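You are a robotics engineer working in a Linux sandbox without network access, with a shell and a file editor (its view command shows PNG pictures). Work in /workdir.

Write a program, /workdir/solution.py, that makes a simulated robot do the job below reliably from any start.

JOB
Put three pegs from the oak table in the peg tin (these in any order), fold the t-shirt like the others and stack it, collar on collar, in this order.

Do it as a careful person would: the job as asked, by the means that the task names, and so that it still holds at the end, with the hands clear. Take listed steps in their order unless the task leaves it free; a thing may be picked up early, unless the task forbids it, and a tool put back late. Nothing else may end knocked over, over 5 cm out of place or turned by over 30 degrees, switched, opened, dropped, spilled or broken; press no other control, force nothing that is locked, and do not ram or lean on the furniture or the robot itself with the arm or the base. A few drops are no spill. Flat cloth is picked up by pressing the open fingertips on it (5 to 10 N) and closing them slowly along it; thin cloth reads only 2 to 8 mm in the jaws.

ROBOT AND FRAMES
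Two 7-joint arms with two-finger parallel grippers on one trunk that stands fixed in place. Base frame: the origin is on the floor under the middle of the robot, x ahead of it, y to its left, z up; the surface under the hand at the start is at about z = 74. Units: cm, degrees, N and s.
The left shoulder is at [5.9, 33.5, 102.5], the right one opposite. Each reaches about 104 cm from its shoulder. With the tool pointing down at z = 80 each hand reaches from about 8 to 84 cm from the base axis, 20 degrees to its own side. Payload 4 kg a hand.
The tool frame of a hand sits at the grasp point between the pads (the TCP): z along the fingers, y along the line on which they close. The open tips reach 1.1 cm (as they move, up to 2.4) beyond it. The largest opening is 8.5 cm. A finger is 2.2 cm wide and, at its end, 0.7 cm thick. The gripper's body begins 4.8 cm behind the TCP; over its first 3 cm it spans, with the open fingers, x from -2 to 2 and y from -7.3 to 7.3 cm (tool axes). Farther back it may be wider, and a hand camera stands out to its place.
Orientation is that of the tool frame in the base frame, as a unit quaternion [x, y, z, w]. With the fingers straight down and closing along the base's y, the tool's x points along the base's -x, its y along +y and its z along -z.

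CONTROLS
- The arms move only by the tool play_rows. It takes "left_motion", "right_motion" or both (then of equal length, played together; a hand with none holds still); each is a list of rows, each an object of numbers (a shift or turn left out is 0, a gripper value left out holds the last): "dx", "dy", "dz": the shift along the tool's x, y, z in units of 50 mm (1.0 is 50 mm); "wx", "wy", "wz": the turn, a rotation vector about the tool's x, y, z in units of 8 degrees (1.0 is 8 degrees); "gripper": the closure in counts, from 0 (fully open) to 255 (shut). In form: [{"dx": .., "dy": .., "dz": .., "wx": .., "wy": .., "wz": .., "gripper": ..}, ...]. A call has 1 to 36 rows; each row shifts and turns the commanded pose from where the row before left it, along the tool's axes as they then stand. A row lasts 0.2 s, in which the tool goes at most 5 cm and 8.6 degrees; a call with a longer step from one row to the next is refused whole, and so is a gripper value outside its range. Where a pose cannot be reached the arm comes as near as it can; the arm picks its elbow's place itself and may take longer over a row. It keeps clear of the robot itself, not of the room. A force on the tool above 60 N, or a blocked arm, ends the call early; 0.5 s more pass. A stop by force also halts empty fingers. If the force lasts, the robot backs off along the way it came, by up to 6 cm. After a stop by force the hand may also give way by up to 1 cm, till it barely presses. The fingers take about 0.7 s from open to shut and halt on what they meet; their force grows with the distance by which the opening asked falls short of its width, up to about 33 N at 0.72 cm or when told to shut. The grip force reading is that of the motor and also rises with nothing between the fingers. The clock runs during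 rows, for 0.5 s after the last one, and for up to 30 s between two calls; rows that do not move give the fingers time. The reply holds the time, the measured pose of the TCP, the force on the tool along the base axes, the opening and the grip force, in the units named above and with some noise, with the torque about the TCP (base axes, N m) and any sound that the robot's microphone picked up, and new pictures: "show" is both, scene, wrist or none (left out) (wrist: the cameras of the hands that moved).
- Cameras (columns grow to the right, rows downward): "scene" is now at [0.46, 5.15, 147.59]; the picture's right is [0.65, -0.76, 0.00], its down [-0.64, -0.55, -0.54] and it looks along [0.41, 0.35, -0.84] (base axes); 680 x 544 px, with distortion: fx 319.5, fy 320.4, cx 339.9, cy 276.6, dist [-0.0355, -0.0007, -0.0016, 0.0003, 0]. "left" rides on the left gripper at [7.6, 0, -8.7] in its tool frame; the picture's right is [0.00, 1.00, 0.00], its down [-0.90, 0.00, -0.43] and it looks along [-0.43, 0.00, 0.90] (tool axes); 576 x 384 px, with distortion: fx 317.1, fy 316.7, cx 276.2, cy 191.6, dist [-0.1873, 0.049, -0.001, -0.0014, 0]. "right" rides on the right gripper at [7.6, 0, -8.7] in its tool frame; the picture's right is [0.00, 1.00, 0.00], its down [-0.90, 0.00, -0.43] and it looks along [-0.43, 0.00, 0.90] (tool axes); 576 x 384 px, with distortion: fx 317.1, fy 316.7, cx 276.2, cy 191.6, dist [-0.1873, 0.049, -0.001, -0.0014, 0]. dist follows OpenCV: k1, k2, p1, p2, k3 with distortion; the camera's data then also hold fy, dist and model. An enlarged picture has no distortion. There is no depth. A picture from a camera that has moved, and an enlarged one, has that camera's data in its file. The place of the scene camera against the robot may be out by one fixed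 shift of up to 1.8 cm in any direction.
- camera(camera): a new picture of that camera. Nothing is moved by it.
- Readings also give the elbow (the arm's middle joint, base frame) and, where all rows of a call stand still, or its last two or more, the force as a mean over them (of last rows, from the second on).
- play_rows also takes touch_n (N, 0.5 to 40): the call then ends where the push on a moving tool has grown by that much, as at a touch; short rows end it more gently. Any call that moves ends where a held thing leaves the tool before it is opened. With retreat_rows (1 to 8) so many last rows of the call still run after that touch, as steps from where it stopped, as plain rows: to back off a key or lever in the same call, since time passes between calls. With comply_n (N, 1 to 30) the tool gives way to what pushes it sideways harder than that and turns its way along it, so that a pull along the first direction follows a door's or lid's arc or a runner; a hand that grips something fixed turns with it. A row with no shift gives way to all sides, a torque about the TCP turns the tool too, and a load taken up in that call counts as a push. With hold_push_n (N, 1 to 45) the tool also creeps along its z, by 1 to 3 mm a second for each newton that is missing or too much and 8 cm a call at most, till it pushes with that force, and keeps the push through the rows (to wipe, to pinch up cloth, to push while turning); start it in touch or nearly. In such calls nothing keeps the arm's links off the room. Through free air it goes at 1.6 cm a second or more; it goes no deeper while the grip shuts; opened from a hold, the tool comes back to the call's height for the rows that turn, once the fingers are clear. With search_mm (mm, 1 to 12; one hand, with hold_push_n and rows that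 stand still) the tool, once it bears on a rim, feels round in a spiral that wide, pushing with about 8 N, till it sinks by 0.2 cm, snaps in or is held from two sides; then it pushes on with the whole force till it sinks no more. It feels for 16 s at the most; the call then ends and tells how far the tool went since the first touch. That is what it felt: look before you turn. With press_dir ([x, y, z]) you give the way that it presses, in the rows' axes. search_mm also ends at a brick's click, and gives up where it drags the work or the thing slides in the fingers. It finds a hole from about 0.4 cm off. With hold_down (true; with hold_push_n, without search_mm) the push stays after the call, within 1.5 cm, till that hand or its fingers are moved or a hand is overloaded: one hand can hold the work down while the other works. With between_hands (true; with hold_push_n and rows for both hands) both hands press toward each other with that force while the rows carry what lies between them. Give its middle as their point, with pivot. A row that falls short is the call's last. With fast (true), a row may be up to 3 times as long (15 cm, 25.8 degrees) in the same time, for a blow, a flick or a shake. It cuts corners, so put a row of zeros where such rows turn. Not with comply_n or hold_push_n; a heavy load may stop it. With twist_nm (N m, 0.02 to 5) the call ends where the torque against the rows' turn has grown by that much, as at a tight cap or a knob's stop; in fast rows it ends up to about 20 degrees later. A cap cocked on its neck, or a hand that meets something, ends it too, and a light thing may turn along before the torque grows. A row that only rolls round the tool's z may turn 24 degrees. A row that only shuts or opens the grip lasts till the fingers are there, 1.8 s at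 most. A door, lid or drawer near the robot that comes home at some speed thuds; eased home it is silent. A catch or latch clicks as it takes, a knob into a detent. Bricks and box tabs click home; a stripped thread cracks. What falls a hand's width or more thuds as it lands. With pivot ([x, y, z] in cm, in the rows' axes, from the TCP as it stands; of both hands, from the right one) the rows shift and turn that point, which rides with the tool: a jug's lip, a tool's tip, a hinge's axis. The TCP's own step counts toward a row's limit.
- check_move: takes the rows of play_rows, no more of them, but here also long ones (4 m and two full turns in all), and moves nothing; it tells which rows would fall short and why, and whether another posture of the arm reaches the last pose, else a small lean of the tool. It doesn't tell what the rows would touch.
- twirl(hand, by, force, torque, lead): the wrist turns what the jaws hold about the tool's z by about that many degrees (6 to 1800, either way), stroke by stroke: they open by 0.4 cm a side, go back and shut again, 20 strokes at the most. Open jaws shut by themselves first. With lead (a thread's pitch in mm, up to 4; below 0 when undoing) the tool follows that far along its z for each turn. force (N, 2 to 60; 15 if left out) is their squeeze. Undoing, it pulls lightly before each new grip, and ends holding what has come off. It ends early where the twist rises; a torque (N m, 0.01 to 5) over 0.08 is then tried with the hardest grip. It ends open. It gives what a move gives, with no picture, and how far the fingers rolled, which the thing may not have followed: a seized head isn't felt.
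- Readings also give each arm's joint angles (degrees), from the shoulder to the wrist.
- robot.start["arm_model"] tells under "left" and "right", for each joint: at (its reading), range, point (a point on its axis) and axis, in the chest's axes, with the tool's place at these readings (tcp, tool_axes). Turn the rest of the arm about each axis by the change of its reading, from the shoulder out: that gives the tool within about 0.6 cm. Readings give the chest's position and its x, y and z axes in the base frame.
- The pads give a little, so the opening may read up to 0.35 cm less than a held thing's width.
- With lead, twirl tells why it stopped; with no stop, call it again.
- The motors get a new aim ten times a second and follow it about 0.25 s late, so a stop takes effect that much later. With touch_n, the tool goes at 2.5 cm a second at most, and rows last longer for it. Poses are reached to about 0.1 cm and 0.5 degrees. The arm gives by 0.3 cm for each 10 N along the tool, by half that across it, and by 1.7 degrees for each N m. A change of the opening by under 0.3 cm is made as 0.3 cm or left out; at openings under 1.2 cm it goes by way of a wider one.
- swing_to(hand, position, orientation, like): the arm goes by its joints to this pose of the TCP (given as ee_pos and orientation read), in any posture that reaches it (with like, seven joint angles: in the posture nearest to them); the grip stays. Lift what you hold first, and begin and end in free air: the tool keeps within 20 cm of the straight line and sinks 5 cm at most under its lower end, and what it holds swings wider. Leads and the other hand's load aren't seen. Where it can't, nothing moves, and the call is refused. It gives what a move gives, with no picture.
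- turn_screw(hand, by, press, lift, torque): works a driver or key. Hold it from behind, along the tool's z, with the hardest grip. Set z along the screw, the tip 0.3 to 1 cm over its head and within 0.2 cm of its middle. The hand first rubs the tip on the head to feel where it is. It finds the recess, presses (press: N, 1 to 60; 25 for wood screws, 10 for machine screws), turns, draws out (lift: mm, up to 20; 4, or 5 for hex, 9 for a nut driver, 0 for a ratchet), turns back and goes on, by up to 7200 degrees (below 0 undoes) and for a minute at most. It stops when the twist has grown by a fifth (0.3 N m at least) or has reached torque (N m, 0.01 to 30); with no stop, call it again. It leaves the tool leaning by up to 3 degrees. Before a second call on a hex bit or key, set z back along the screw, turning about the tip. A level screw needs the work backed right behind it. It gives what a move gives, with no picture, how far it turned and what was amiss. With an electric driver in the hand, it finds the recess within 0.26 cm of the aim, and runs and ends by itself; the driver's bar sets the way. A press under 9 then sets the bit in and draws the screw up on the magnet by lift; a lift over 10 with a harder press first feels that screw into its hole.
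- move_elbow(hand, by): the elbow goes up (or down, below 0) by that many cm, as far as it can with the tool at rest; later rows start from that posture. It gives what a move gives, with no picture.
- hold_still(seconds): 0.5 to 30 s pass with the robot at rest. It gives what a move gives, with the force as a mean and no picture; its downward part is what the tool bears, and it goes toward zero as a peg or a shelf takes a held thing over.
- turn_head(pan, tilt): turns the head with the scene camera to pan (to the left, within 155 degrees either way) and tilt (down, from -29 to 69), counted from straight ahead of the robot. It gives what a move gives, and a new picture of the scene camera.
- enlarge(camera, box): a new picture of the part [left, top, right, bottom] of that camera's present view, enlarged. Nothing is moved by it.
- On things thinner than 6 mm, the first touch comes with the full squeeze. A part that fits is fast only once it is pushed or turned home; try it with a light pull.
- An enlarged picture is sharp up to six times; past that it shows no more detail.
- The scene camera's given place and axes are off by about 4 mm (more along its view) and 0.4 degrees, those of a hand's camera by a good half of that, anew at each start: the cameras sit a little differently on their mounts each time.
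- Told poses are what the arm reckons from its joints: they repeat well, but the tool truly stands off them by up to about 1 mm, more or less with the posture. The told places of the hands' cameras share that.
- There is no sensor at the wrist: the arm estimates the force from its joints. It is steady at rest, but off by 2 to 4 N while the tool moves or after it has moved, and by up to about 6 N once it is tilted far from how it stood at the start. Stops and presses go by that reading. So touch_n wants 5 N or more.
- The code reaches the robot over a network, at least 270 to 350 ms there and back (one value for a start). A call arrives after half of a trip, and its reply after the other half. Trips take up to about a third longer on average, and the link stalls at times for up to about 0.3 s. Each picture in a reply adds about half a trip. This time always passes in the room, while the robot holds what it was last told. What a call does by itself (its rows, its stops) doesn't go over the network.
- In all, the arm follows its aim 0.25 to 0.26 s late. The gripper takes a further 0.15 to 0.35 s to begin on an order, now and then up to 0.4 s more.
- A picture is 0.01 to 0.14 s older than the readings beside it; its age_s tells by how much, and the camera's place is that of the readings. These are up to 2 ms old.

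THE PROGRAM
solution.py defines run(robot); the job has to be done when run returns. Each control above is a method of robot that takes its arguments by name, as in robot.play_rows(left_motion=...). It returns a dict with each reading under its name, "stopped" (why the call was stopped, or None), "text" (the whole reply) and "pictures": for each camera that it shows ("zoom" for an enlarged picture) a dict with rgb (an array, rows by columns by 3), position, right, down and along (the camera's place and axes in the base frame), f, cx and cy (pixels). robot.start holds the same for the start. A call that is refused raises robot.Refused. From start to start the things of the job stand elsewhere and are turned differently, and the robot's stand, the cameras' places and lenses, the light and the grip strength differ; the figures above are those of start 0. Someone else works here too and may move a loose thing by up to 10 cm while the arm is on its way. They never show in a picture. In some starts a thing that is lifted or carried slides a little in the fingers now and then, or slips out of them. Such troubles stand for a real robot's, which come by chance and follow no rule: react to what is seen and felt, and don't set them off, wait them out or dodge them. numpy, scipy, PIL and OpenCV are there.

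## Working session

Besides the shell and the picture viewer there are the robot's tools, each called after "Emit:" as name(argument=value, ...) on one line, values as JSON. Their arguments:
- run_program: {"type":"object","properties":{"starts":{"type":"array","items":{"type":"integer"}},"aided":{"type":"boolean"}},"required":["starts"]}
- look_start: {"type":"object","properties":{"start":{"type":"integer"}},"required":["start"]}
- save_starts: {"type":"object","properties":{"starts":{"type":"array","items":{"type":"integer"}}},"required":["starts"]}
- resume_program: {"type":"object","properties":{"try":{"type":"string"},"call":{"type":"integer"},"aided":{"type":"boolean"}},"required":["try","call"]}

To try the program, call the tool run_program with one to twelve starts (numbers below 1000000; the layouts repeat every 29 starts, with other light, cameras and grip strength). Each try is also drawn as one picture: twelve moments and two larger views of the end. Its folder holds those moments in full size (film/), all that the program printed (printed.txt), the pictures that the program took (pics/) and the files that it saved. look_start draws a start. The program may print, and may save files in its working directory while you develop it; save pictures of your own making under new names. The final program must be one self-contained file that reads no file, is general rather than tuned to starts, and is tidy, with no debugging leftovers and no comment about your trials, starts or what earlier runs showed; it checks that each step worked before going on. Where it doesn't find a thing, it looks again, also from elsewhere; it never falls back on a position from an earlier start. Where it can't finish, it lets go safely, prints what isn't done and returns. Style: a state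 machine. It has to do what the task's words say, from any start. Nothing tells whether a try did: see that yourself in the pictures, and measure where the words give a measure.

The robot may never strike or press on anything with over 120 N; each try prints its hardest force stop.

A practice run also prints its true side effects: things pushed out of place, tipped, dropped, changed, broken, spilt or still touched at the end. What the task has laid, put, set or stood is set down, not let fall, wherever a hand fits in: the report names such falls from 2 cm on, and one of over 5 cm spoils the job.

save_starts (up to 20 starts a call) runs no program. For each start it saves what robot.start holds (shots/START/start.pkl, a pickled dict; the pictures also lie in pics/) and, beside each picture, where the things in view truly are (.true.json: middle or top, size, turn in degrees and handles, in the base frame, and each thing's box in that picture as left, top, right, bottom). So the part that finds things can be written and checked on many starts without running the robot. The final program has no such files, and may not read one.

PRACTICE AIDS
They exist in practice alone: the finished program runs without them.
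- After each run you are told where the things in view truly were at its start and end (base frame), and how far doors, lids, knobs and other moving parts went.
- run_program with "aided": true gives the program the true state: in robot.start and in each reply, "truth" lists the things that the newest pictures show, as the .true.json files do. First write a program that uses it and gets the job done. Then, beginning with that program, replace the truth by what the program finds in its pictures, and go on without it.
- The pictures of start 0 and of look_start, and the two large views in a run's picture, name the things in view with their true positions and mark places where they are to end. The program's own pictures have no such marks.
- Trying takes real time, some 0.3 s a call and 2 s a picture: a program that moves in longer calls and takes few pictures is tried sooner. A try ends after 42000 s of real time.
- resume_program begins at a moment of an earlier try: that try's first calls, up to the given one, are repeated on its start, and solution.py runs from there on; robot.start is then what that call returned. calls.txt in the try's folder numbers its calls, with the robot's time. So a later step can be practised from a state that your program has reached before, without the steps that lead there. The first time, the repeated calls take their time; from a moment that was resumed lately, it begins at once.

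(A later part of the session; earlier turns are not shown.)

View /workdir/tmp/m0.png

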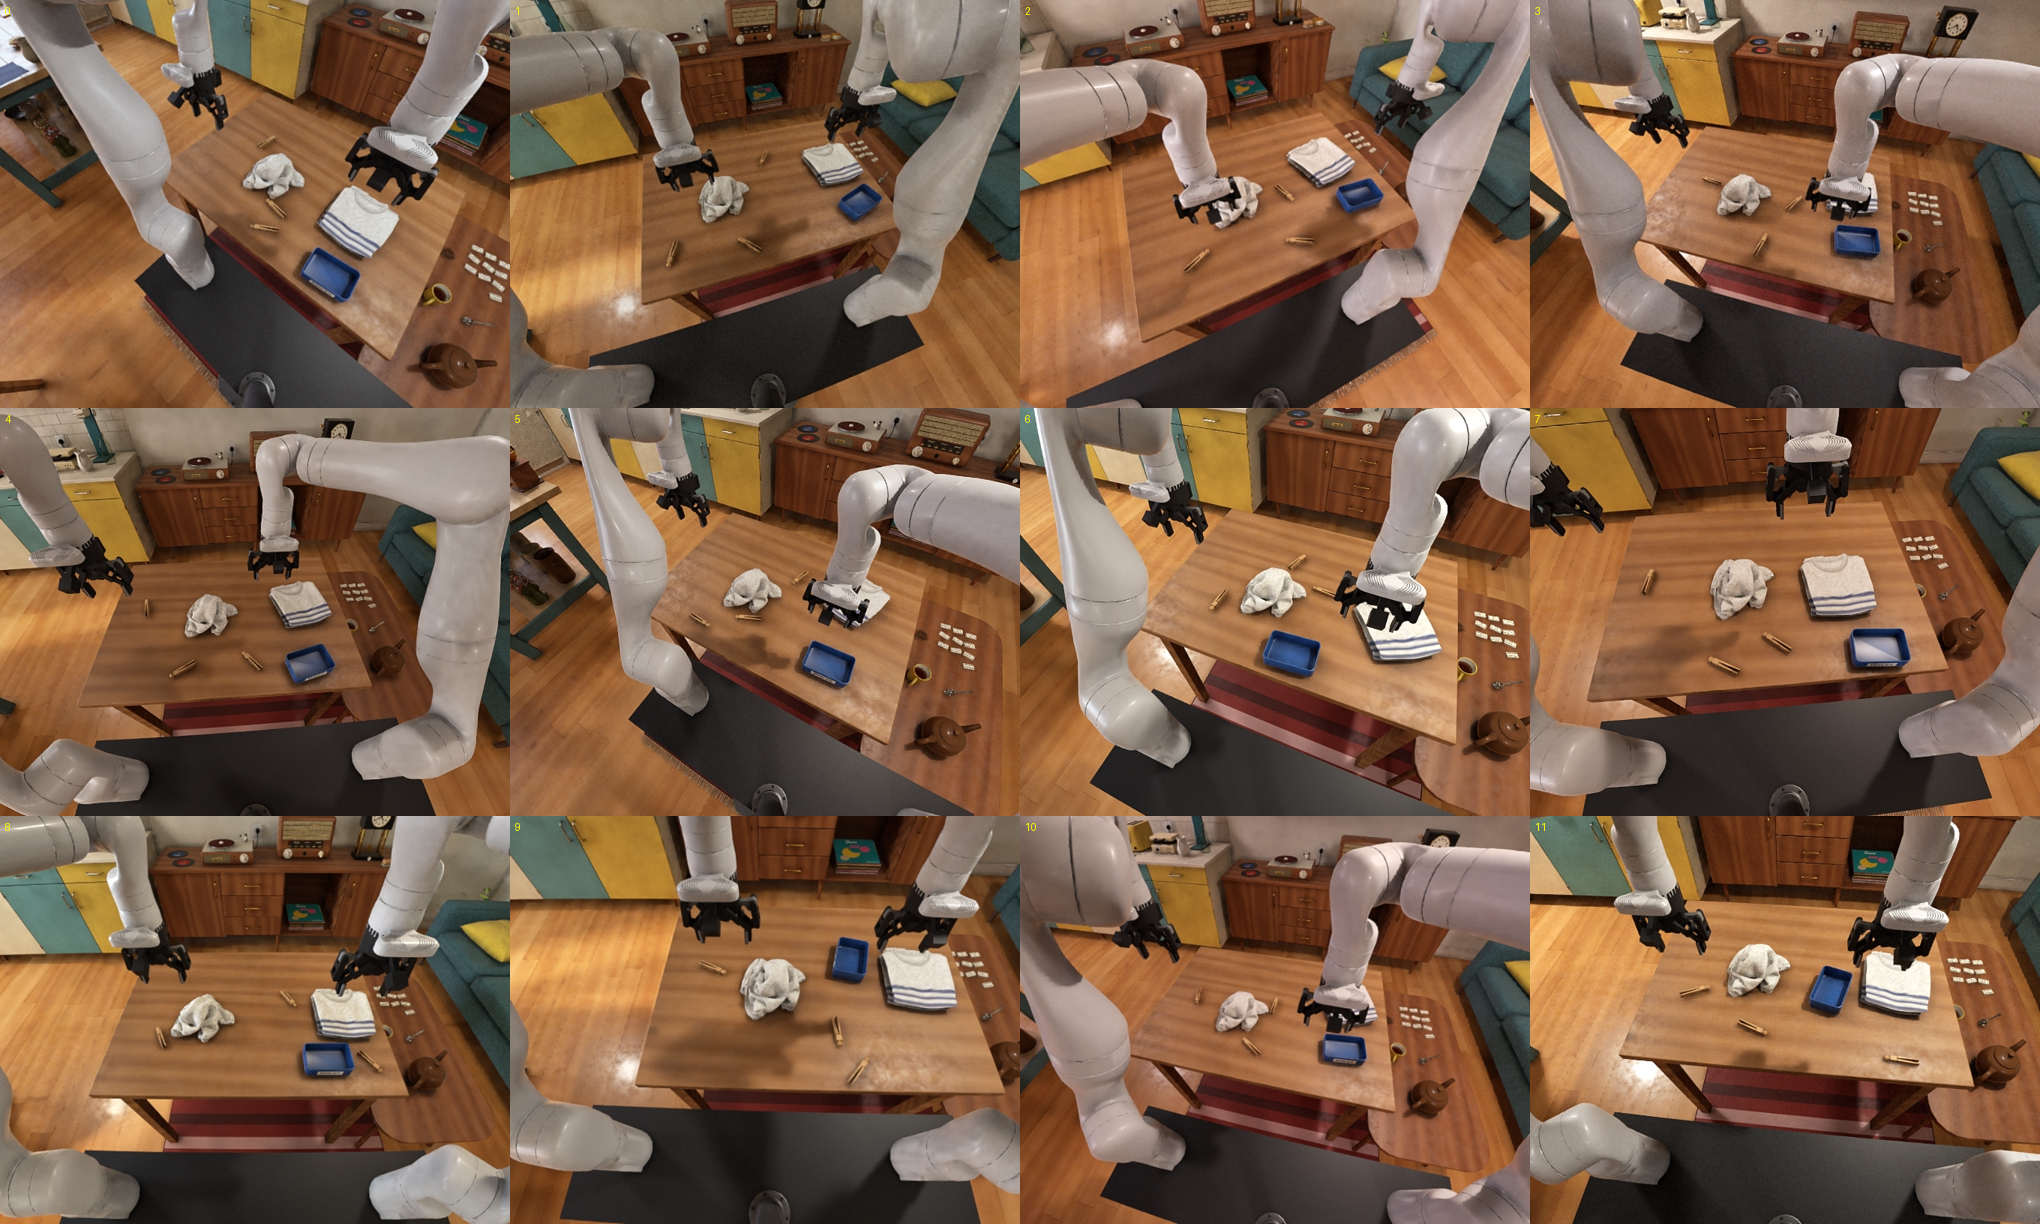

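View /workdir/tmp/m12.png

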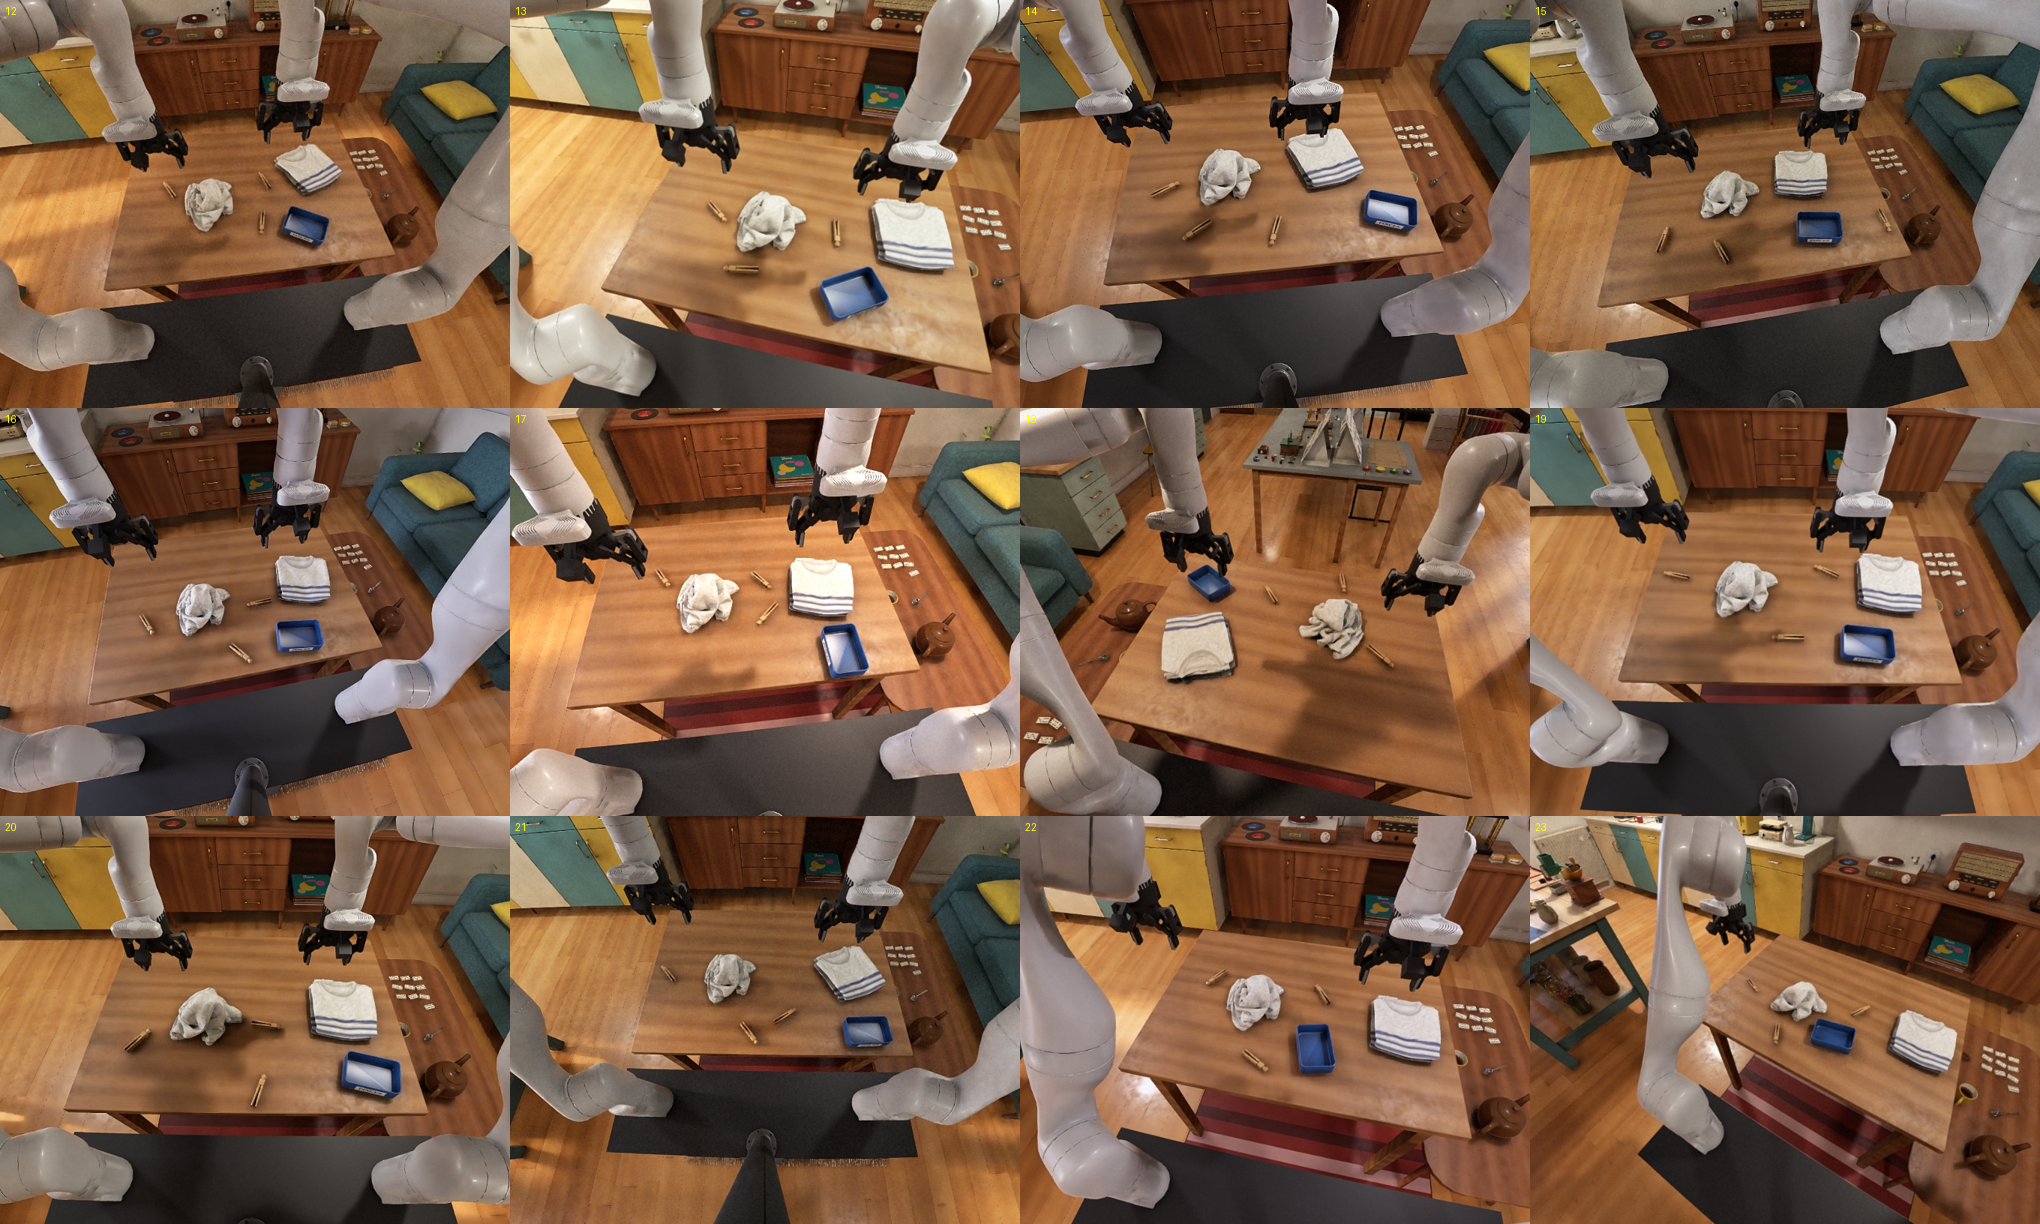

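View /workdir/tmp/m24.png

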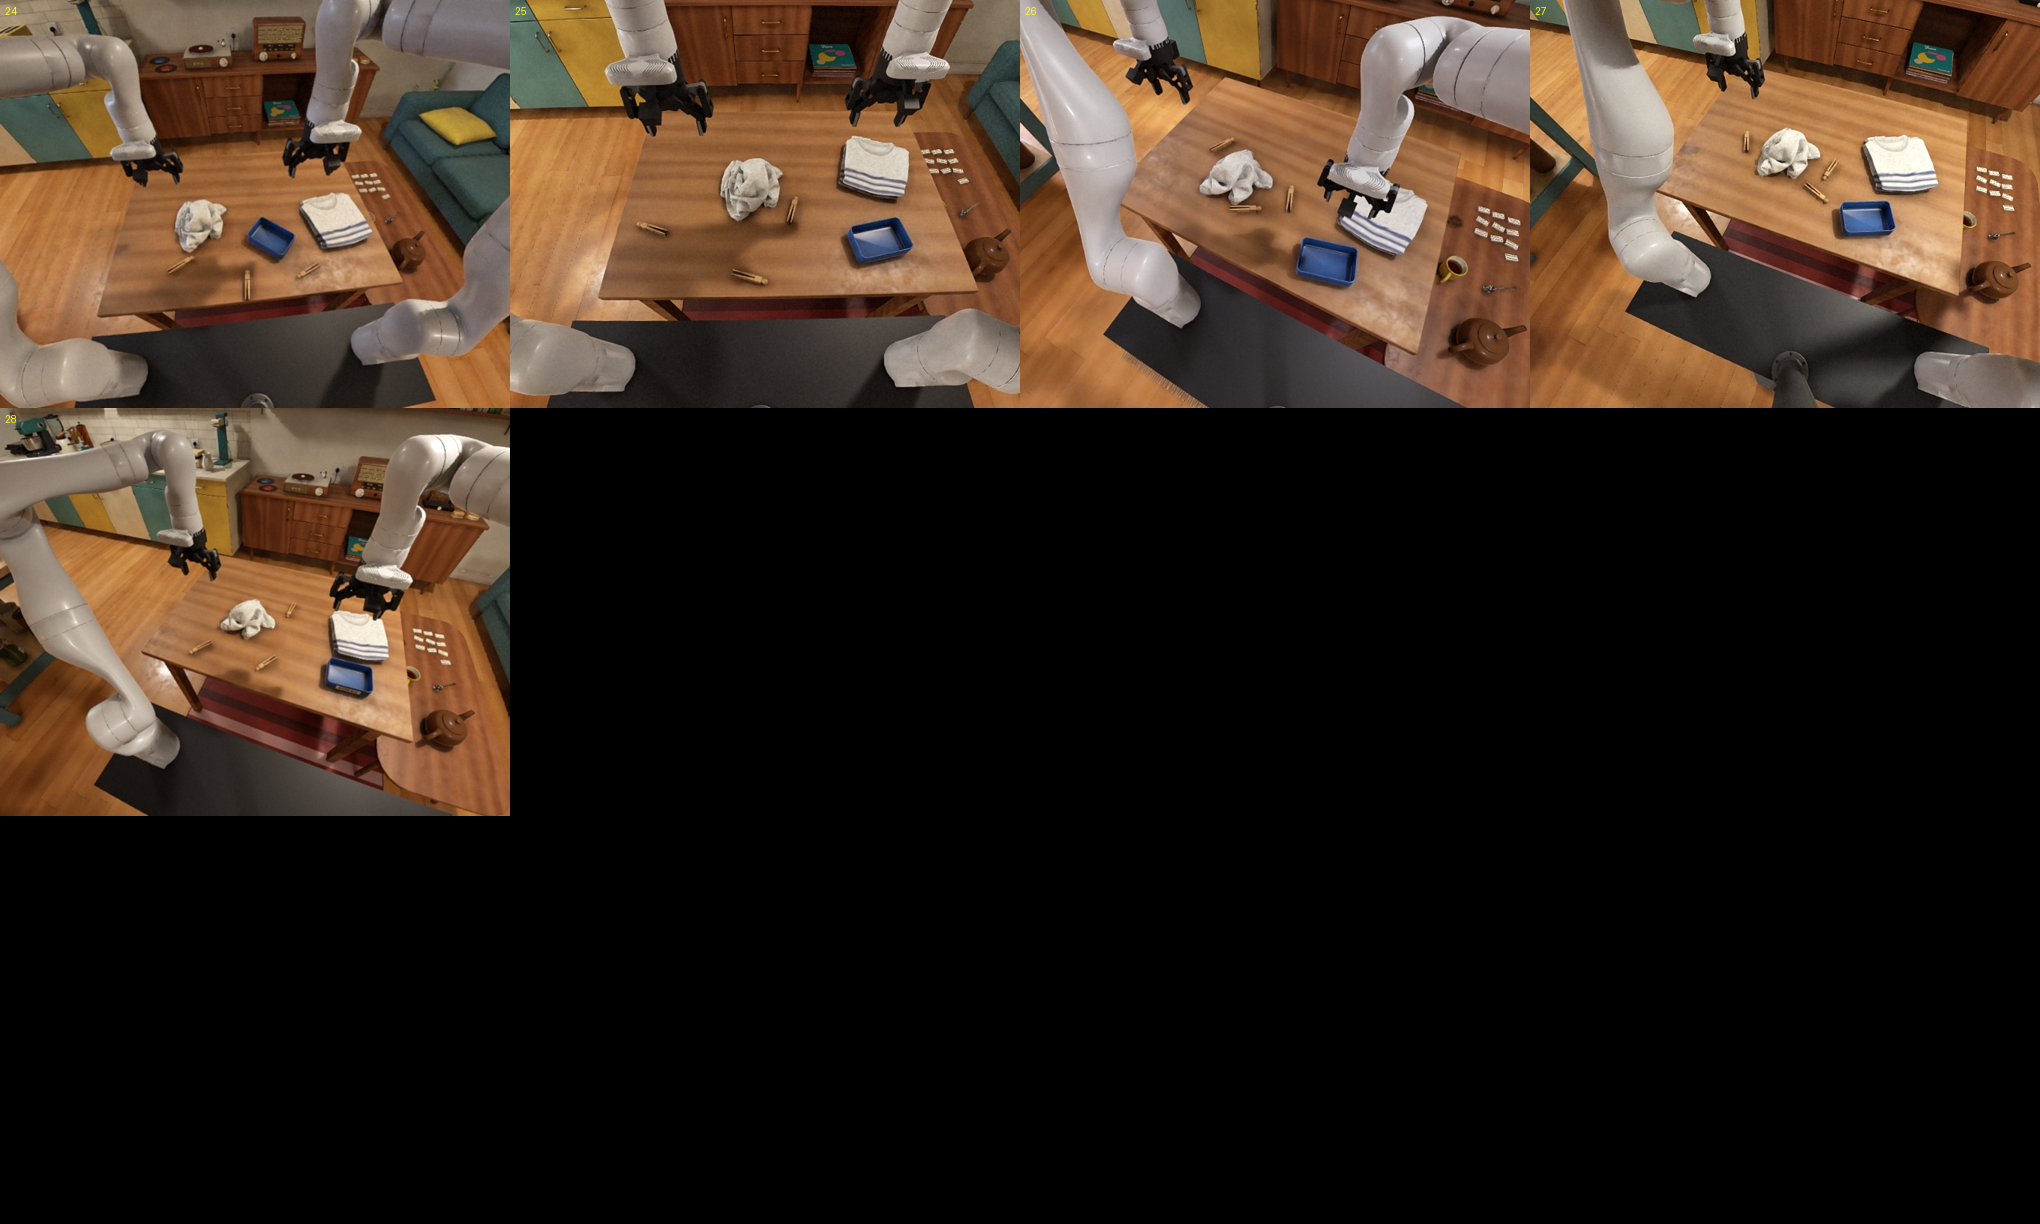

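```bash
cd /workdir; python3 -c "
import json,pickle
for s in range(29):
    T={}
    L=[]
    for c in ['scene','left','right']:
        for t in json.load(open(f'shots/{s}/pics/000_{c}.true.json'))['things']:
            k=(t['name'],tuple(t.get('centre',t.get('top'))))
            T[k]=t
    d=pickle.load(open(f'shots/{s}/start.pkl','rb'))
    print('==',s,d['left_ee_pos'],d['right_ee_pos'],d['head pan, tilt'],d['chest position'])
    for k,t in sorted(T.items()):
        if 'dolly' in k[0]: continue
        print('  ',k[0],k[1],t.get('size',''),t.get('yaw',''),t.get('lies_open',''),t.get('top_z',''))
"; python3 -c "
import importlib.metadata as m
print([ (d.metadata['Name'],d.version) for d in m.distributions()])"
```

```text
== 0 [34.75, 52.09, 103.94] [37.13, 5.75, 109.45] [40.3, 57.6] [-0.01, -0.0, 102.48]
   folded white t-shirt (53.3, 4.1, 77.1) [21.5, 24.4, 2.1] -91.0  
   folded white t-shirt (54.2, 4.3, 75.0) [21.5, 24.4, 2.1] -94.0  
   peg (30.6, 27.2, 74.8) [9.7, 1.6, 1.6] 119.0  
   peg (39.4, 29.0, 74.8) [9.7, 1.6, 1.6] 79.0  
   peg (63.9, 52.8, 74.8) [9.7, 1.6, 1.6] -8.0  
   peg tin (30.6, 2.0, 76.2) [15.0, 10.0, 4.5] -85.0  
   white t-shirt (50.5, 38.8, 77.3)   0.18 85.3
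== 1 [45.65, 5.36, 101.82] [47.86, -40.63, 105.85] [-17.1, 55.2] [-0.01, -0.01, 102.47]
   folded white t-shirt (64.3, -52.7, 77.1) [21.5, 24.4, 2.1] -87.0  
   folded white t-shirt (65.4, -52.1, 75.0) [21.5, 24.4, 2.1] -89.0  
   peg (36.6, -6.3, 74.8) [9.7, 1.6, 1.6] 41.0  
   peg (41.2, 20.7, 74.8) [9.7, 1.6, 1.6] 158.0  
   peg (77.8, -23.9, 74.8) [9.7, 1.6, 1.6] 144.0  
   peg tin (40.9, -53.2, 76.2) [15.0, 10.0, 4.5] 109.0  
   white t-shirt (60.1, -0.7, 77.3)   0.18 85.3
== 2 [37.43, -3.78, 98.33] [44.34, -63.77, 100.72] [-24.4, 55.5] [0.0, 0.01, 102.49]
   folded white t-shirt (60.8, -52.9, 77.1) [21.5, 24.4, 2.1] -78.0  
   folded white t-shirt (61.9, -51.6, 75.0) [21.5, 24.4, 2.1] -80.0  
   peg (31.4, -27.2, 74.8) [9.7, 1.6, 1.6] 61.0  
   peg (38.7, 6.3, 74.8) [9.7, 1.6, 1.6] -65.0  
   peg (52.1, -31.5, 74.8) [9.7, 1.6, 1.6] -160.0  
   peg tin (38.4, -56.4, 76.2) [15.0, 10.0, 4.5] 85.0  
   white t-shirt (56.5, -12.3, 77.3)   0.18 85.3
== 3 [48.35, 49.64, 105.03] [37.57, -1.81, 101.46] [13.9, 53.7] [0.01, -0.0, 102.48]
   folded white t-shirt (68.9, -10.1, 77.1) [21.5, 24.4, 2.1] -81.0  
   folded white t-shirt (70.0, -8.9, 75.0) [21.5, 24.4, 2.1] -84.0  
   peg (36.1, 19.3, 74.8) [9.7, 1.6, 1.6] -11.0  
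   peg (57.2, 11.6, 74.8) [9.7, 1.6, 1.6] -29.0  
   peg (60.3, 50.3, 74.8) [9.7, 1.6, 1.6] 80.0  
   peg tin (45.0, -13.9, 76.2) [15.0, 10.0, 4.5] 97.0  
   white t-shirt (55.5, 33.8, 77.3)   0.18 85.3
== 4 [43.31, 32.85, 108.85] [53.52, -9.44, 102.2] [-4.0, 51.9] [-0.0, -0.01, 102.48]
   folded white t-shirt (64.6, -24.4, 77.1) [21.5, 24.4, 2.1] -76.0  
   folded white t-shirt (65.7, -23.2, 75.0) [21.5, 24.4, 2.1] -79.0  
   peg (37.7, 22.6, 74.8) [9.7, 1.6, 1.6] 121.0  
   peg (39.4, -2.0, 74.8) [9.7, 1.6, 1.6] 39.0  
   peg (67.8, 42.1, 74.8) [9.7, 1.6, 1.6] 13.0  
   peg tin (36.0, -22.2, 76.2) [15.0, 10.0, 4.5] -76.0  
   white t-shirt (61.0, 14.6, 77.3)   0.18 85.3
== 5 [47.99, 57.93, 102.75] [37.12, 6.28, 98.33] [29.1, 56.6] [-0.0, -0.0, 102.47]
   folded white t-shirt (66.1, 1.9, 77.1) [21.5, 24.4, 2.1] -109.0  
   folded white t-shirt (67.1, 2.0, 75.0) [21.5, 24.4, 2.1] -112.0  
   peg (29.4, 48.8, 74.8) [9.7, 1.6, 1.6] -95.0  
   peg (38.9, 33.4, 74.8) [9.7, 1.6, 1.6] 112.0  
   peg (66.5, 24.8, 74.8) [9.7, 1.6, 1.6] 165.0  
   peg tin (35.5, 1.0, 76.2) [15.0, 10.0, 4.5] -88.0  
   white t-shirt (50.5, 38.8, 77.3)   0.18 85.3
== 6 [48.11, 48.04, 102.63] [37.62, -1.41, 104.34] [21.8, 52.9] [-0.01, 0.0, 102.48]
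   folded white t-shirt (61.3, -13.2, 77.1) [21.5, 24.4, 2.1] -61.0  
   folded white t-shirt (61.9, -12.4, 75.0) [21.5, 24.4, 2.1] -64.0  
   peg (51.2, 44.5, 74.8) [9.7, 1.6, 1.6] 175.0  
   peg (67.9, 11.5, 74.8) [9.7, 1.6, 1.6] 82.0  
   peg (79.2, 25.7, 74.8) [9.7, 1.6, 1.6] -20.0  
   peg tin (40.1, 14.0, 76.2) [15.0, 10.0, 4.5] 94.0  
   white t-shirt (60.5, 28.8, 77.3)   0.18 85.3
== 7 [53.74, 43.36, 103.41] [45.31, -7.47, 110.84] [-5.2, 60.5] [-0.01, 0.0, 102.51]
   folded white t-shirt (52.2, -21.2, 77.1) [21.5, 24.4, 2.1] -88.0  
   folded white t-shirt (53.1, -20.7, 75.0) [21.5, 24.4, 2.1] -90.0  
   peg (28.6, 14.9, 74.8) [9.7, 1.6, 1.6] 61.0  
   peg (34.3, -0.2, 74.8) [9.7, 1.6, 1.6] 50.0  
   peg (60.0, 40.7, 74.8) [9.7, 1.6, 1.6] -8.0  
   peg tin (29.4, -28.5, 76.2) [15.0, 10.0, 4.5] -95.0  
   white t-shirt (54.7, 10.3, 77.3)   0.18 85.3
== 8 [49.5, 22.44, 105.97] [40.07, -22.65, 110.9] [-0.4, 51.9] [-0.0, -0.02, 102.49]
   folded white t-shirt (64.0, -33.1, 77.1) [21.5, 24.4, 2.1] -92.0  
   folded white t-shirt (64.9, -33.0, 75.0) [21.5, 24.4, 2.1] -94.0  
   peg (43.6, -38.3, 74.8) [9.7, 1.6, 1.6] -144.0  
   peg (53.5, 33.4, 74.8) [9.7, 1.6, 1.6] 27.0  
   peg (72.4, -13.6, 74.8) [9.7, 1.6, 1.6] -149.0  
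   peg tin (43.7, -23.7, 76.2) [15.0, 10.0, 4.5] -90.0  
   white t-shirt (61.8, 19.8, 77.3)   0.18 85.3
== 9 [44.73, 10.81, 104.84] [46.74, -27.76, 101.49] [2.1, 61.1] [-0.0, 0.0, 102.48]
   folded white t-shirt (58.7, -46.0, 77.1) [21.5, 24.4, 2.1] -94.0  
   folded white t-shirt (59.6, -46.1, 75.0) [21.5, 24.4, 2.1] -97.0  
   peg (27.5, -23.4, 74.8) [9.7, 1.6, 1.6] -39.0  
   peg (39.5, -18.8, 74.8) [9.7, 1.6, 1.6] -175.0  
   peg (61.8, 20.3, 74.8) [9.7, 1.6, 1.6] -114.0  
   peg tin (65.4, -25.3, 76.2) [15.0, 10.0, 4.5] 167.0  
   white t-shirt (54.2, 0.9, 77.3)   0.18 85.3
== 10 [46.12, 42.5, 111.21] [37.38, -4.18, 105.55] [12.8, 52.1] [-0.0, 0.01, 102.49]
   peg (45.3, 19.6, 74.8) [9.7, 1.6, 1.6] 55.0  
   peg (65.7, 50.7, 74.8) [9.7, 1.6, 1.6] -165.0  
   peg (67.7, 15.5, 74.8) [9.7, 1.6, 1.6] -2.0  
   peg tin (50.7, -14.8, 76.2) [15.0, 10.0, 4.5] -85.0  
   white t-shirt (60.5, 28.8, 77.3)   0.18 85.3
== 11 [46.59, 28.01, 103.11] [43.65, -14.52, 105.77] [5.6, 58.5] [-0.01, 0.01, 102.48]
   folded white t-shirt (65.1, -29.3, 77.1) [21.5, 24.4, 2.1] -99.0  
   folded white t-shirt (66.1, -29.8, 75.0) [21.5, 24.4, 2.1] -102.0  
   peg (37.9, -28.4, 74.8) [9.7, 1.6, 1.6] 85.0  
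   peg (44.4, 14.6, 74.8) [9.7, 1.6, 1.6] -111.0  
   peg (56.2, 35.3, 74.8) [9.7, 1.6, 1.6] -64.0  
   peg tin (59.6, -8.3, 76.2) [15.0, 10.0, 4.5] 163.0  
   white t-shirt (66.3, 17.0, 77.3)   0.18 85.3
== 12 [42.28, 18.03, 106.75] [44.0, -13.39, 110.74] [-6.8, 57.6] [0.01, 0.01, 102.49]
   folded white t-shirt (63.8, -31.0, 77.1) [21.5, 24.4, 2.1] -64.0  
   folded white t-shirt (64.5, -30.2, 75.0) [21.5, 24.4, 2.1] -67.0  
   peg (40.3, -7.8, 74.8) [9.7, 1.6, 1.6] 168.0  
   peg (59.7, 28.0, 74.8) [9.7, 1.6, 1.6] 31.0  
   peg (59.9, -11.4, 74.8) [9.7, 1.6, 1.6] 18.0  
   peg tin (36.2, -23.0, 76.2) [15.0, 10.0, 4.5] -120.0  
   white t-shirt (51.4, 11.8, 77.3)   0.18 85.3
== 13 [40.16, 22.38, 108.93] [43.89, -13.78, 104.88] [12.0, 52.9] [0.0, 0.0, 102.48]
   folded white t-shirt (56.8, -31.2, 77.1) [21.5, 24.4, 2.1] -87.0  
   folded white t-shirt (57.9, -30.6, 75.0) [21.5, 24.4, 2.1] -89.0  
   peg (35.4, 15.8, 74.8) [9.7, 1.6, 1.6] 100.0  
   peg (53.0, 28.4, 74.8) [9.7, 1.6, 1.6] -128.0  
   peg (53.1, -9.4, 74.8) [9.7, 1.6, 1.6] -173.0  
   peg tin (34.1, -14.4, 76.2) [15.0, 10.0, 4.5] -60.0  
   white t-shirt (52.2, 11.6, 77.3)   0.18 85.3
== 14 [47.78, 25.92, 101.67] [44.76, -10.43, 103.06] [-5.9, 61.6] [-0.01, -0.01, 102.47]
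   folded white t-shirt (59.2, -23.0, 77.1) [21.5, 24.4, 2.1] -76.0  
   folded white t-shirt (60.2, -21.7, 75.0) [21.5, 24.4, 2.1] -78.0  
   peg (33.5, -3.2, 74.8) [9.7, 1.6, 1.6] 160.0  
   peg (35.9, 20.6, 74.8) [9.7, 1.6, 1.6] 122.0  
   peg (51.7, 31.8, 74.8) [9.7, 1.6, 1.6] -62.0  
   peg tin (36.0, -39.2, 76.2) [15.0, 10.0, 4.5] -110.0  
   white t-shirt (54.9, 11.5, 77.3)   0.18 85.3
== 15 [42.56, 17.4, 109.88] [50.53, -20.07, 105.35] [-9.5, 55.6] [0.0, -0.0, 102.48]
   folded white t-shirt (67.5, -18.4, 77.1) [21.5, 24.4, 2.1] -100.0  
   folded white t-shirt (68.4, -18.8, 75.0) [21.5, 24.4, 2.1] -102.0  
   peg (38.7, 14.0, 74.8) [9.7, 1.6, 1.6] 24.0  
   peg (41.2, -43.4, 74.8) [9.7, 1.6, 1.6] -176.0  
   peg (46.4, 33.5, 74.8) [9.7, 1.6, 1.6] -13.0  
   peg tin (41.3, -19.3, 76.2) [15.0, 10.0, 4.5] -101.0  
   white t-shirt (61.7, 11.2, 77.3)   0.18 85.3
== 16 [42.39, 17.91, 110.54] [42.52, -17.54, 109.36] [-11.6, 59.5] [0.0, 0.0, 102.48]
   folded white t-shirt (56.0, -33.1, 77.1) [21.5, 24.4, 2.1] -102.0  
   folded white t-shirt (57.0, -33.4, 75.0) [21.5, 24.4, 2.1] -105.0  
   peg (29.5, -3.0, 74.8) [9.7, 1.6, 1.6] -142.0  
   peg (46.9, 28.9, 74.8) [9.7, 1.6, 1.6] -153.0  
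   peg (48.3, -13.4, 74.8) [9.7, 1.6, 1.6] 93.0  
   peg tin (31.2, -23.8, 76.2) [15.0, 10.0, 4.5] -98.0  
   white t-shirt (50.5, 8.8, 77.3)   0.18 85.3
== 17 [39.27, 23.94, 110.11] [43.14, -15.97, 111.13] [-5.9, 56.6] [0.0, 0.03, 102.5]
   folded white t-shirt (58.9, -25.1, 77.1) [21.5, 24.4, 2.1] -102.0  
   folded white t-shirt (59.9, -25.4, 75.0) [21.5, 24.4, 2.1] -104.0  
   peg (50.5, -6.0, 74.8) [9.7, 1.6, 1.6] 136.0  
   peg (64.5, -5.4, 74.8) [9.7, 1.6, 1.6] -143.0  
   peg (69.8, 29.1, 74.8) [9.7, 1.6, 1.6] -148.0  
   peg tin (34.6, -26.1, 76.2) [15.0, 10.0, 4.5] -179.0  
   white t-shirt (57.8, 13.8, 77.3)   0.18 85.3
== 18 [47.23, 26.99, 108.02] [50.54, -19.78, 102.18] [12.2, 48.8] [0.0, -0.01, 102.48]
   folded white t-shirt (47.0, 34.7, 75.0) [21.5, 24.4, 2.1] 112.0  
   folded white t-shirt (47.7, 35.6, 77.1) [21.5, 24.4, 2.1] 115.0  
   peg (55.6, -21.2, 74.8) [9.7, 1.6, 1.6] -130.0  
   peg (75.1, 17.8, 74.8) [9.7, 1.6, 1.6] 36.0  
   peg (86.8, -8.1, 74.8) [9.7, 1.6, 1.6] -170.0  
   white t-shirt (64.3, -6.8, 77.3)   0.18 85.3
== 19 [46.64, 27.82, 104.3] [43.95, -13.24, 104.99] [0.5, 60.1] [-0.01, -0.01, 102.46]
   folded white t-shirt (56.6, -36.7, 77.1) [21.5, 24.4, 2.1] -98.0  
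   folded white t-shirt (57.5, -37.1, 75.0) [21.5, 24.4, 2.1] -101.0  
   peg (35.8, -2.1, 74.8) [9.7, 1.6, 1.6] 89.0  
   peg (59.2, 37.3, 74.8) [9.7, 1.6, 1.6] 76.0  
   peg (62.0, -15.6, 74.8) [9.7, 1.6, 1.6] 60.0  
   peg tin (33.2, -25.5, 76.2) [15.0, 10.0, 4.5] -96.0  
   white t-shirt (53.8, 13.2, 77.3)   0.18 85.3
== 20 [49.83, 21.9, 100.38] [51.45, -17.48, 101.24] [0.3, 56.2] [-0.0, -0.02, 102.48]
   folded white t-shirt (55.8, -29.1, 77.1) [21.5, 24.4, 2.1] -95.0  
   folded white t-shirt (56.7, -29.2, 75.0) [21.5, 24.4, 2.1] -98.0  
   peg (28.1, -1.7, 74.8) [9.7, 1.6, 1.6] -19.0  
   peg (43.7, 35.7, 74.8) [9.7, 1.6, 1.6] -37.0  
   peg (49.7, -3.9, 74.8) [9.7, 1.6, 1.6] -98.0  
   peg tin (32.4, -33.1, 76.2) [15.0, 10.0, 4.5] -104.0  
   white t-shirt (52.4, 16.0, 77.3)   0.19 85.3
== 21 [48.41, 24.75, 106.72] [42.05, -18.69, 107.51] [0.4, 66.0] [-0.02, 0.01, 102.48]
   folded white t-shirt (55.9, -34.0, 77.1) [21.5, 24.4, 2.1] -65.0  
   folded white t-shirt (56.7, -33.2, 75.0) [21.5, 24.4, 2.1] -68.0  
   peg (29.6, 5.1, 74.8) [9.7, 1.6, 1.6] -142.0  
   peg (36.7, -8.0, 74.8) [9.7, 1.6, 1.6] -55.0  
   peg (55.3, 39.5, 74.8) [9.7, 1.6, 1.6] 41.0  
   peg tin (30.1, -36.3, 76.2) [15.0, 10.0, 4.5] -88.0  
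   white t-shirt (53.3, 14.6, 77.3)   0.18 85.3
== 22 [50.69, 41.4, 107.41] [44.74, -10.61, 110.56] [12.2, 51.9] [0.01, 0.01, 102.47]
   folded white t-shirt (63.8, -27.1, 77.1) [21.5, 24.4, 2.1] -93.0  
   folded white t-shirt (64.7, -27.1, 75.0) [21.5, 24.4, 2.1] -96.0  
   peg (42.6, 17.0, 74.8) [9.7, 1.6, 1.6] -120.0  
   peg (73.9, 0.4, 74.8) [9.7, 1.6, 1.6] 34.0  
   peg (74.2, 40.0, 74.8) [9.7, 1.6, 1.6] 150.0  
   peg tin (49.7, 0.3, 76.2) [15.0, 10.0, 4.5] 14.0  
   white t-shirt (65.1, 23.2, 77.3)   0.18 85.3
== 23 [53.09, 54.47, 103.05] [51.64, -46.27, 104.35] [31.5, 51.0] [-0.01, -0.01, 102.47]
   peg (46.9, 35.3, 74.8) [9.7, 1.6, 1.6] -153.0  
   peg (63.9, 59.3, 74.8) [9.7, 1.6, 1.6] -116.0  
   peg (75.0, 11.8, 74.8) [9.7, 1.6, 1.6] -28.0  
   white t-shirt (66.0, 36.3, 77.3)   0.19 85.3
== 24 [49.74, 21.78, 101.98] [42.1, -18.4, 108.83] [-6.5, 52.5] [-0.0, 0.01, 102.48]
   folded white t-shirt (48.6, -36.8, 77.1) [21.5, 24.4, 2.1] -79.0  
   folded white t-shirt (49.7, -35.5, 75.0) [21.5, 24.4, 2.1] -82.0  
   peg (27.1, -0.5, 74.8) [9.7, 1.6, 1.6] -5.0  
   peg (29.5, -21.5, 74.8) [9.7, 1.6, 1.6] 113.0  
   peg (36.3, 21.5, 74.8) [9.7, 1.6, 1.6] -59.0  
   peg tin (42.7, -10.5, 76.2) [15.0, 10.0, 4.5] 50.0  
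   white t-shirt (52.8, 15.9, 77.3)   0.18 85.3
== 25 [43.46, 15.04, 110.25] [48.41, -24.75, 107.71] [-0.6, 57.3] [0.0, 0.01, 102.46]
   folded white t-shirt (63.4, -38.1, 77.1) [21.5, 24.4, 2.1] -108.0  
   folded white t-shirt (64.4, -38.1, 75.0) [21.5, 24.4, 2.1] -110.0  
   peg (26.9, 2.6, 74.8) [9.7, 1.6, 1.6] -106.0  
   peg (41.7, 31.0, 74.8) [9.7, 1.6, 1.6] 70.0  
   peg (47.6, -10.1, 74.8) [9.7, 1.6, 1.6] -16.0  
   peg tin (36.3, -33.2, 76.2) [15.0, 10.0, 4.5] 102.0  
   white t-shirt (56.0, 2.7, 77.3)   0.18 85.3
== 26 [47.13, 58.65, 100.73] [37.3, 4.9, 98.34] [27.7, 57.7] [0.0, -0.01, 102.48]
   folded white t-shirt (54.9, -4.3, 77.1) [21.5, 24.4, 2.1] -96.0  
   folded white t-shirt (55.9, -4.5, 75.0) [21.5, 24.4, 2.1] -98.0  
   peg (38.0, 33.3, 74.8) [9.7, 1.6, 1.6] -62.0  
   peg (47.8, 22.8, 74.8) [9.7, 1.6, 1.6] 20.0  
   peg (57.6, 54.3, 74.8) [9.7, 1.6, 1.6] -27.0  
   peg tin (32.8, 4.9, 76.2) [15.0, 10.0, 4.5] 103.0  
   white t-shirt (46.9, 42.1, 77.3)   0.18 85.3
== 27 [51.43, 35.87, 101.19] [48.78, -53.71, 102.71] [20.6, 62.9] [0.0, 0.01, 102.48]
   peg (44.2, 9.0, 74.8) [9.7, 1.6, 1.6] -114.0  
   peg (54.7, 7.3, 74.8) [9.7, 1.6, 1.6] 167.0  
   peg (56.3, 39.7, 74.8) [9.7, 1.6, 1.6] 23.0  
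   white t-shirt (55.5, 23.8, 77.3)   0.18 85.3
== 28 [47.76, 36.93, 106.75] [45.25, -8.42, 108.89] [19.3, 48.3] [0.01, 0.0, 102.47]
   folded white t-shirt (67.0, -19.1, 77.1) [21.5, 24.4, 2.1] -81.0  
   folded white t-shirt (68.2, -17.9, 75.0) [21.5, 24.4, 2.1] -84.0  
   peg (41.1, 39.4, 74.8) [9.7, 1.6, 1.6] 142.0  
   peg (43.1, 12.8, 74.8) [9.7, 1.6, 1.6] 144.0  
   peg (72.7, 10.3, 74.8) [9.7, 1.6, 1.6] 172.0  
   peg tin (46.4, -16.5, 76.2) [15.0, 10.0, 4.5] -88.0  
   white t-shirt (61.0, 26.9, 77.3)   0.18 85.3
[('opencv-python-headless', '4.12.0.88'), ('PyOpenGL', '3.1.10'), ('scipy', '1.16.1'), ('pillow', '12.3.0'), ('fsspec', '2024.12.0'), ('numpy', '2.3.5'), ('absl-py', '2.2.2'), ('glfw', '2.10.0'), ('mujoco', '3.10.0'), ('etils', '1.12.0'), ('typing_extensions', '4.15.0'), ('importlib_resources', '6.4.4'), ('zipp', '3.21.0')]
```

```bash
cd /workdir; python3 -c "
import json,pickle,numpy as np
for s in range(29):
    for t in json.load(open(f'shots/{s}/pics/000_scene.true.json'))['things']:
        if t['name']=='white t-shirt':
            c=np.array(t['centre']); 
            v=np.array(t['own_corners'][3])-c
            a=np.arctan2(v[1],v[0]); R=np.array([[np.cos(a),np.sin(a),0],[-np.sin(a),np.cos(a),0],[0,0,1]])
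            print(s,round(np.degrees(a)),np.round((np.array(t['own_corners']+[t['neck']])-c)@R.T,1).tolist())
"
cat > solution.py <<'EOF'
import numpy as np, time, os, sys
def run(robot):
    print(os.getcwd(), sys.version, os.listdir('.'))
    print([a for a in dir(robot) if not a.startswith('_')])
    print(robot.start.get('truth'))
    t=time.time()
    r=robot.enlarge(camera='right',box=[180,120,360,300]); print(r['text'],time.time()-t)
    print({k:v for k,v in r['pictures']['zoom'].items() if k!='rgb'}, r['pictures']['zoom']['rgb'].shape)
    r=robot.enlarge(camera='left',box=[100,130,270,300]); print(time.time()-t)
    r=robot.play_rows(left_motion=[{'dy':0.5}]*10,show='none'); print(r,time.time()-t)
    r=robot.check_move(left_motion=[{'dx':-10}]); print(r,time.time()-t)
    r=robot.turn_head(pan=25,tilt=55); print(r['text'],time.time()-t)
    r=robot.hold_still(seconds=5); print(r['text'],time.time()-t)
EOF
```

```text
0 -68 [[-1.9, -2.5, 0.0], [3.0, -1.5, -3.2], [-4.6, 4.5, -3.2], [12.2, -0.0, -3.2], [3.8, 4.0, -3.2]]
1 -79 [[-1.9, -2.5, 0.0], [3.1, -1.5, -3.2], [-4.7, 4.5, -3.2], [12.1, -0.0, -3.2], [3.9, 4.0, -3.2]]
2 -82 [[-2.0, -2.5, 0.0], [3.1, -1.5, -3.2], [-4.6, 4.6, -3.2], [12.2, -0.0, -3.2], [3.8, 4.0, -3.2]]
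3 -68 [[-2.0, -2.4, 0.0], [3.0, -1.6, -3.2], [-4.7, 4.6, -3.2], [12.2, -0.0, -3.2], [3.8, 4.0, -3.2]]
4 -81 [[-2.0, -2.4, 0.0], [3.1, -1.6, -3.2], [-4.6, 4.6, -3.2], [12.1, 0.0, -3.2], [3.8, 4.1, -3.2]]
5 -68 [[-2.0, -2.4, 0.0], [3.0, -1.6, -3.2], [-4.7, 4.6, -3.2], [12.2, -0.0, -3.2], [3.8, 4.0, -3.2]]
6 -68 [[-2.0, -2.4, 0.0], [3.0, -1.6, -3.2], [-4.7, 4.6, -3.2], [12.2, 0.0, -3.2], [3.8, 4.0, -3.2]]
7 -66 [[-2.0, -2.5, 0.0], [3.0, -1.6, -3.2], [-4.7, 4.6, -3.2], [12.1, 0.0, -3.2], [3.8, 4.0, -3.2]]
8 -93 [[-2.0, -2.4, 0.0], [3.1, -1.6, -3.2], [-4.6, 4.5, -3.2], [12.2, 0.0, -3.2], [3.9, 4.0, -3.2]]
9 -64 [[-2.0, -2.5, 0.0], [3.1, -1.6, -3.2], [-4.7, 4.5, -3.2], [12.2, -0.0, -3.2], [3.8, 3.9, -3.2]]
10 -68 [[-2.0, -2.4, 0.0], [3.0, -1.6, -3.2], [-4.7, 4.6, -3.2], [12.2, 0.0, -3.2], [3.8, 4.0, -3.2]]
11 -69 [[-2.0, -2.4, 0.0], [3.1, -1.5, -3.2], [-4.6, 4.6, -3.2], [12.1, 0.0, -3.2], [3.8, 4.0, -3.2]]
12 -48 [[-2.0, -2.5, 0.0], [3.0, -1.6, -3.2], [-4.7, 4.5, -3.2], [12.2, -0.0, -3.2], [3.8, 4.0, -3.2]]
13 -67 [[-2.0, -2.4, 0.0], [3.0, -1.6, -3.2], [-4.7, 4.6, -3.2], [12.1, 0.0, -3.2], [3.9, 4.0, -3.2]]
14 -74 [[-1.9, -2.5, 0.0], [3.1, -1.6, -3.2], [-4.6, 4.5, -3.2], [12.2, 0.0, -3.2], [3.8, 4.0, -3.2]]
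15 -87 [[-2.0, -2.4, 0.0], [3.0, -1.6, -3.2], [-4.7, 4.5, -3.2], [12.1, 0.0, -3.2], [3.8, 4.0, -3.2]]
16 -68 [[-2.0, -2.4, 0.0], [3.0, -1.5, -3.2], [-4.7, 4.6, -3.2], [12.2, 0.0, -3.2], [3.8, 4.0, -3.2]]
17 -65 [[-2.0, -2.5, 0.0], [3.0, -1.6, -3.2], [-4.7, 4.6, -3.2], [12.1, -0.0, -3.2], [3.8, 4.0, -3.2]]
18 105 [[-2.0, -2.5, 0.0], [3.1, -1.5, -3.2], [-4.7, 4.5, -3.2], [12.2, 0.0, -3.2], [3.9, 4.1, -3.2]]
19 -71 [[-1.9, -2.5, 0.0], [3.1, -1.6, -3.2], [-4.7, 4.5, -3.2], [12.2, -0.0, -3.2], [3.8, 4.0, -3.2]]
20 -91 [[-2.1, -2.5, 0.0], [3.0, -1.7, -3.2], [-4.8, 4.5, -3.2], [12.1, 0.0, -3.2], [3.7, 4.0, -3.2]]
21 -61 [[-2.0, -2.4, 0.0], [3.0, -1.5, -3.2], [-4.7, 4.6, -3.2], [12.1, -0.0, -3.2], [3.8, 4.1, -3.2]]
22 -44 [[-1.9, -2.5, 0.0], [3.1, -1.6, -3.2], [-4.6, 4.6, -3.2], [12.2, -0.0, -3.2], [3.8, 4.0, -3.2]]
23 -82 [[-2.0, -2.5, 0.0], [3.1, -1.5, -3.2], [-4.6, 4.6, -3.2], [12.2, -0.0, -3.2], [3.8, 4.0, -3.2]]
24 -57 [[-2.0, -2.5, 0.0], [3.0, -1.6, -3.2], [-4.7, 4.6, -3.2], [12.1, 0.0, -3.2], [3.8, 4.0, -3.2]]
25 -57 [[-2.1, -2.5, 0.0], [3.0, -1.6, -3.2], [-4.7, 4.5, -3.2], [12.1, 0.0, -3.2], [3.7, 4.0, -3.2]]
26 -77 [[-1.9, -2.4, 0.0], [3.1, -1.6, -3.2], [-4.7, 4.6, -3.2], [12.1, 0.0, -3.2], [3.8, 4.0, -3.2]]
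27 -68 [[-2.0, -2.4, 0.0], [3.0, -1.6, -3.2], [-4.7, 4.6, -3.2], [12.2, 0.0, -3.2], [3.8, 4.0, -3.2]]
28 -89 [[-2.1, -2.4, 0.0], [3.1, -1.6, -3.2], [-4.7, 4.6, -3.2], [12.1, -0.0, -3.2], [3.8, 4.0, -3.2]]
```

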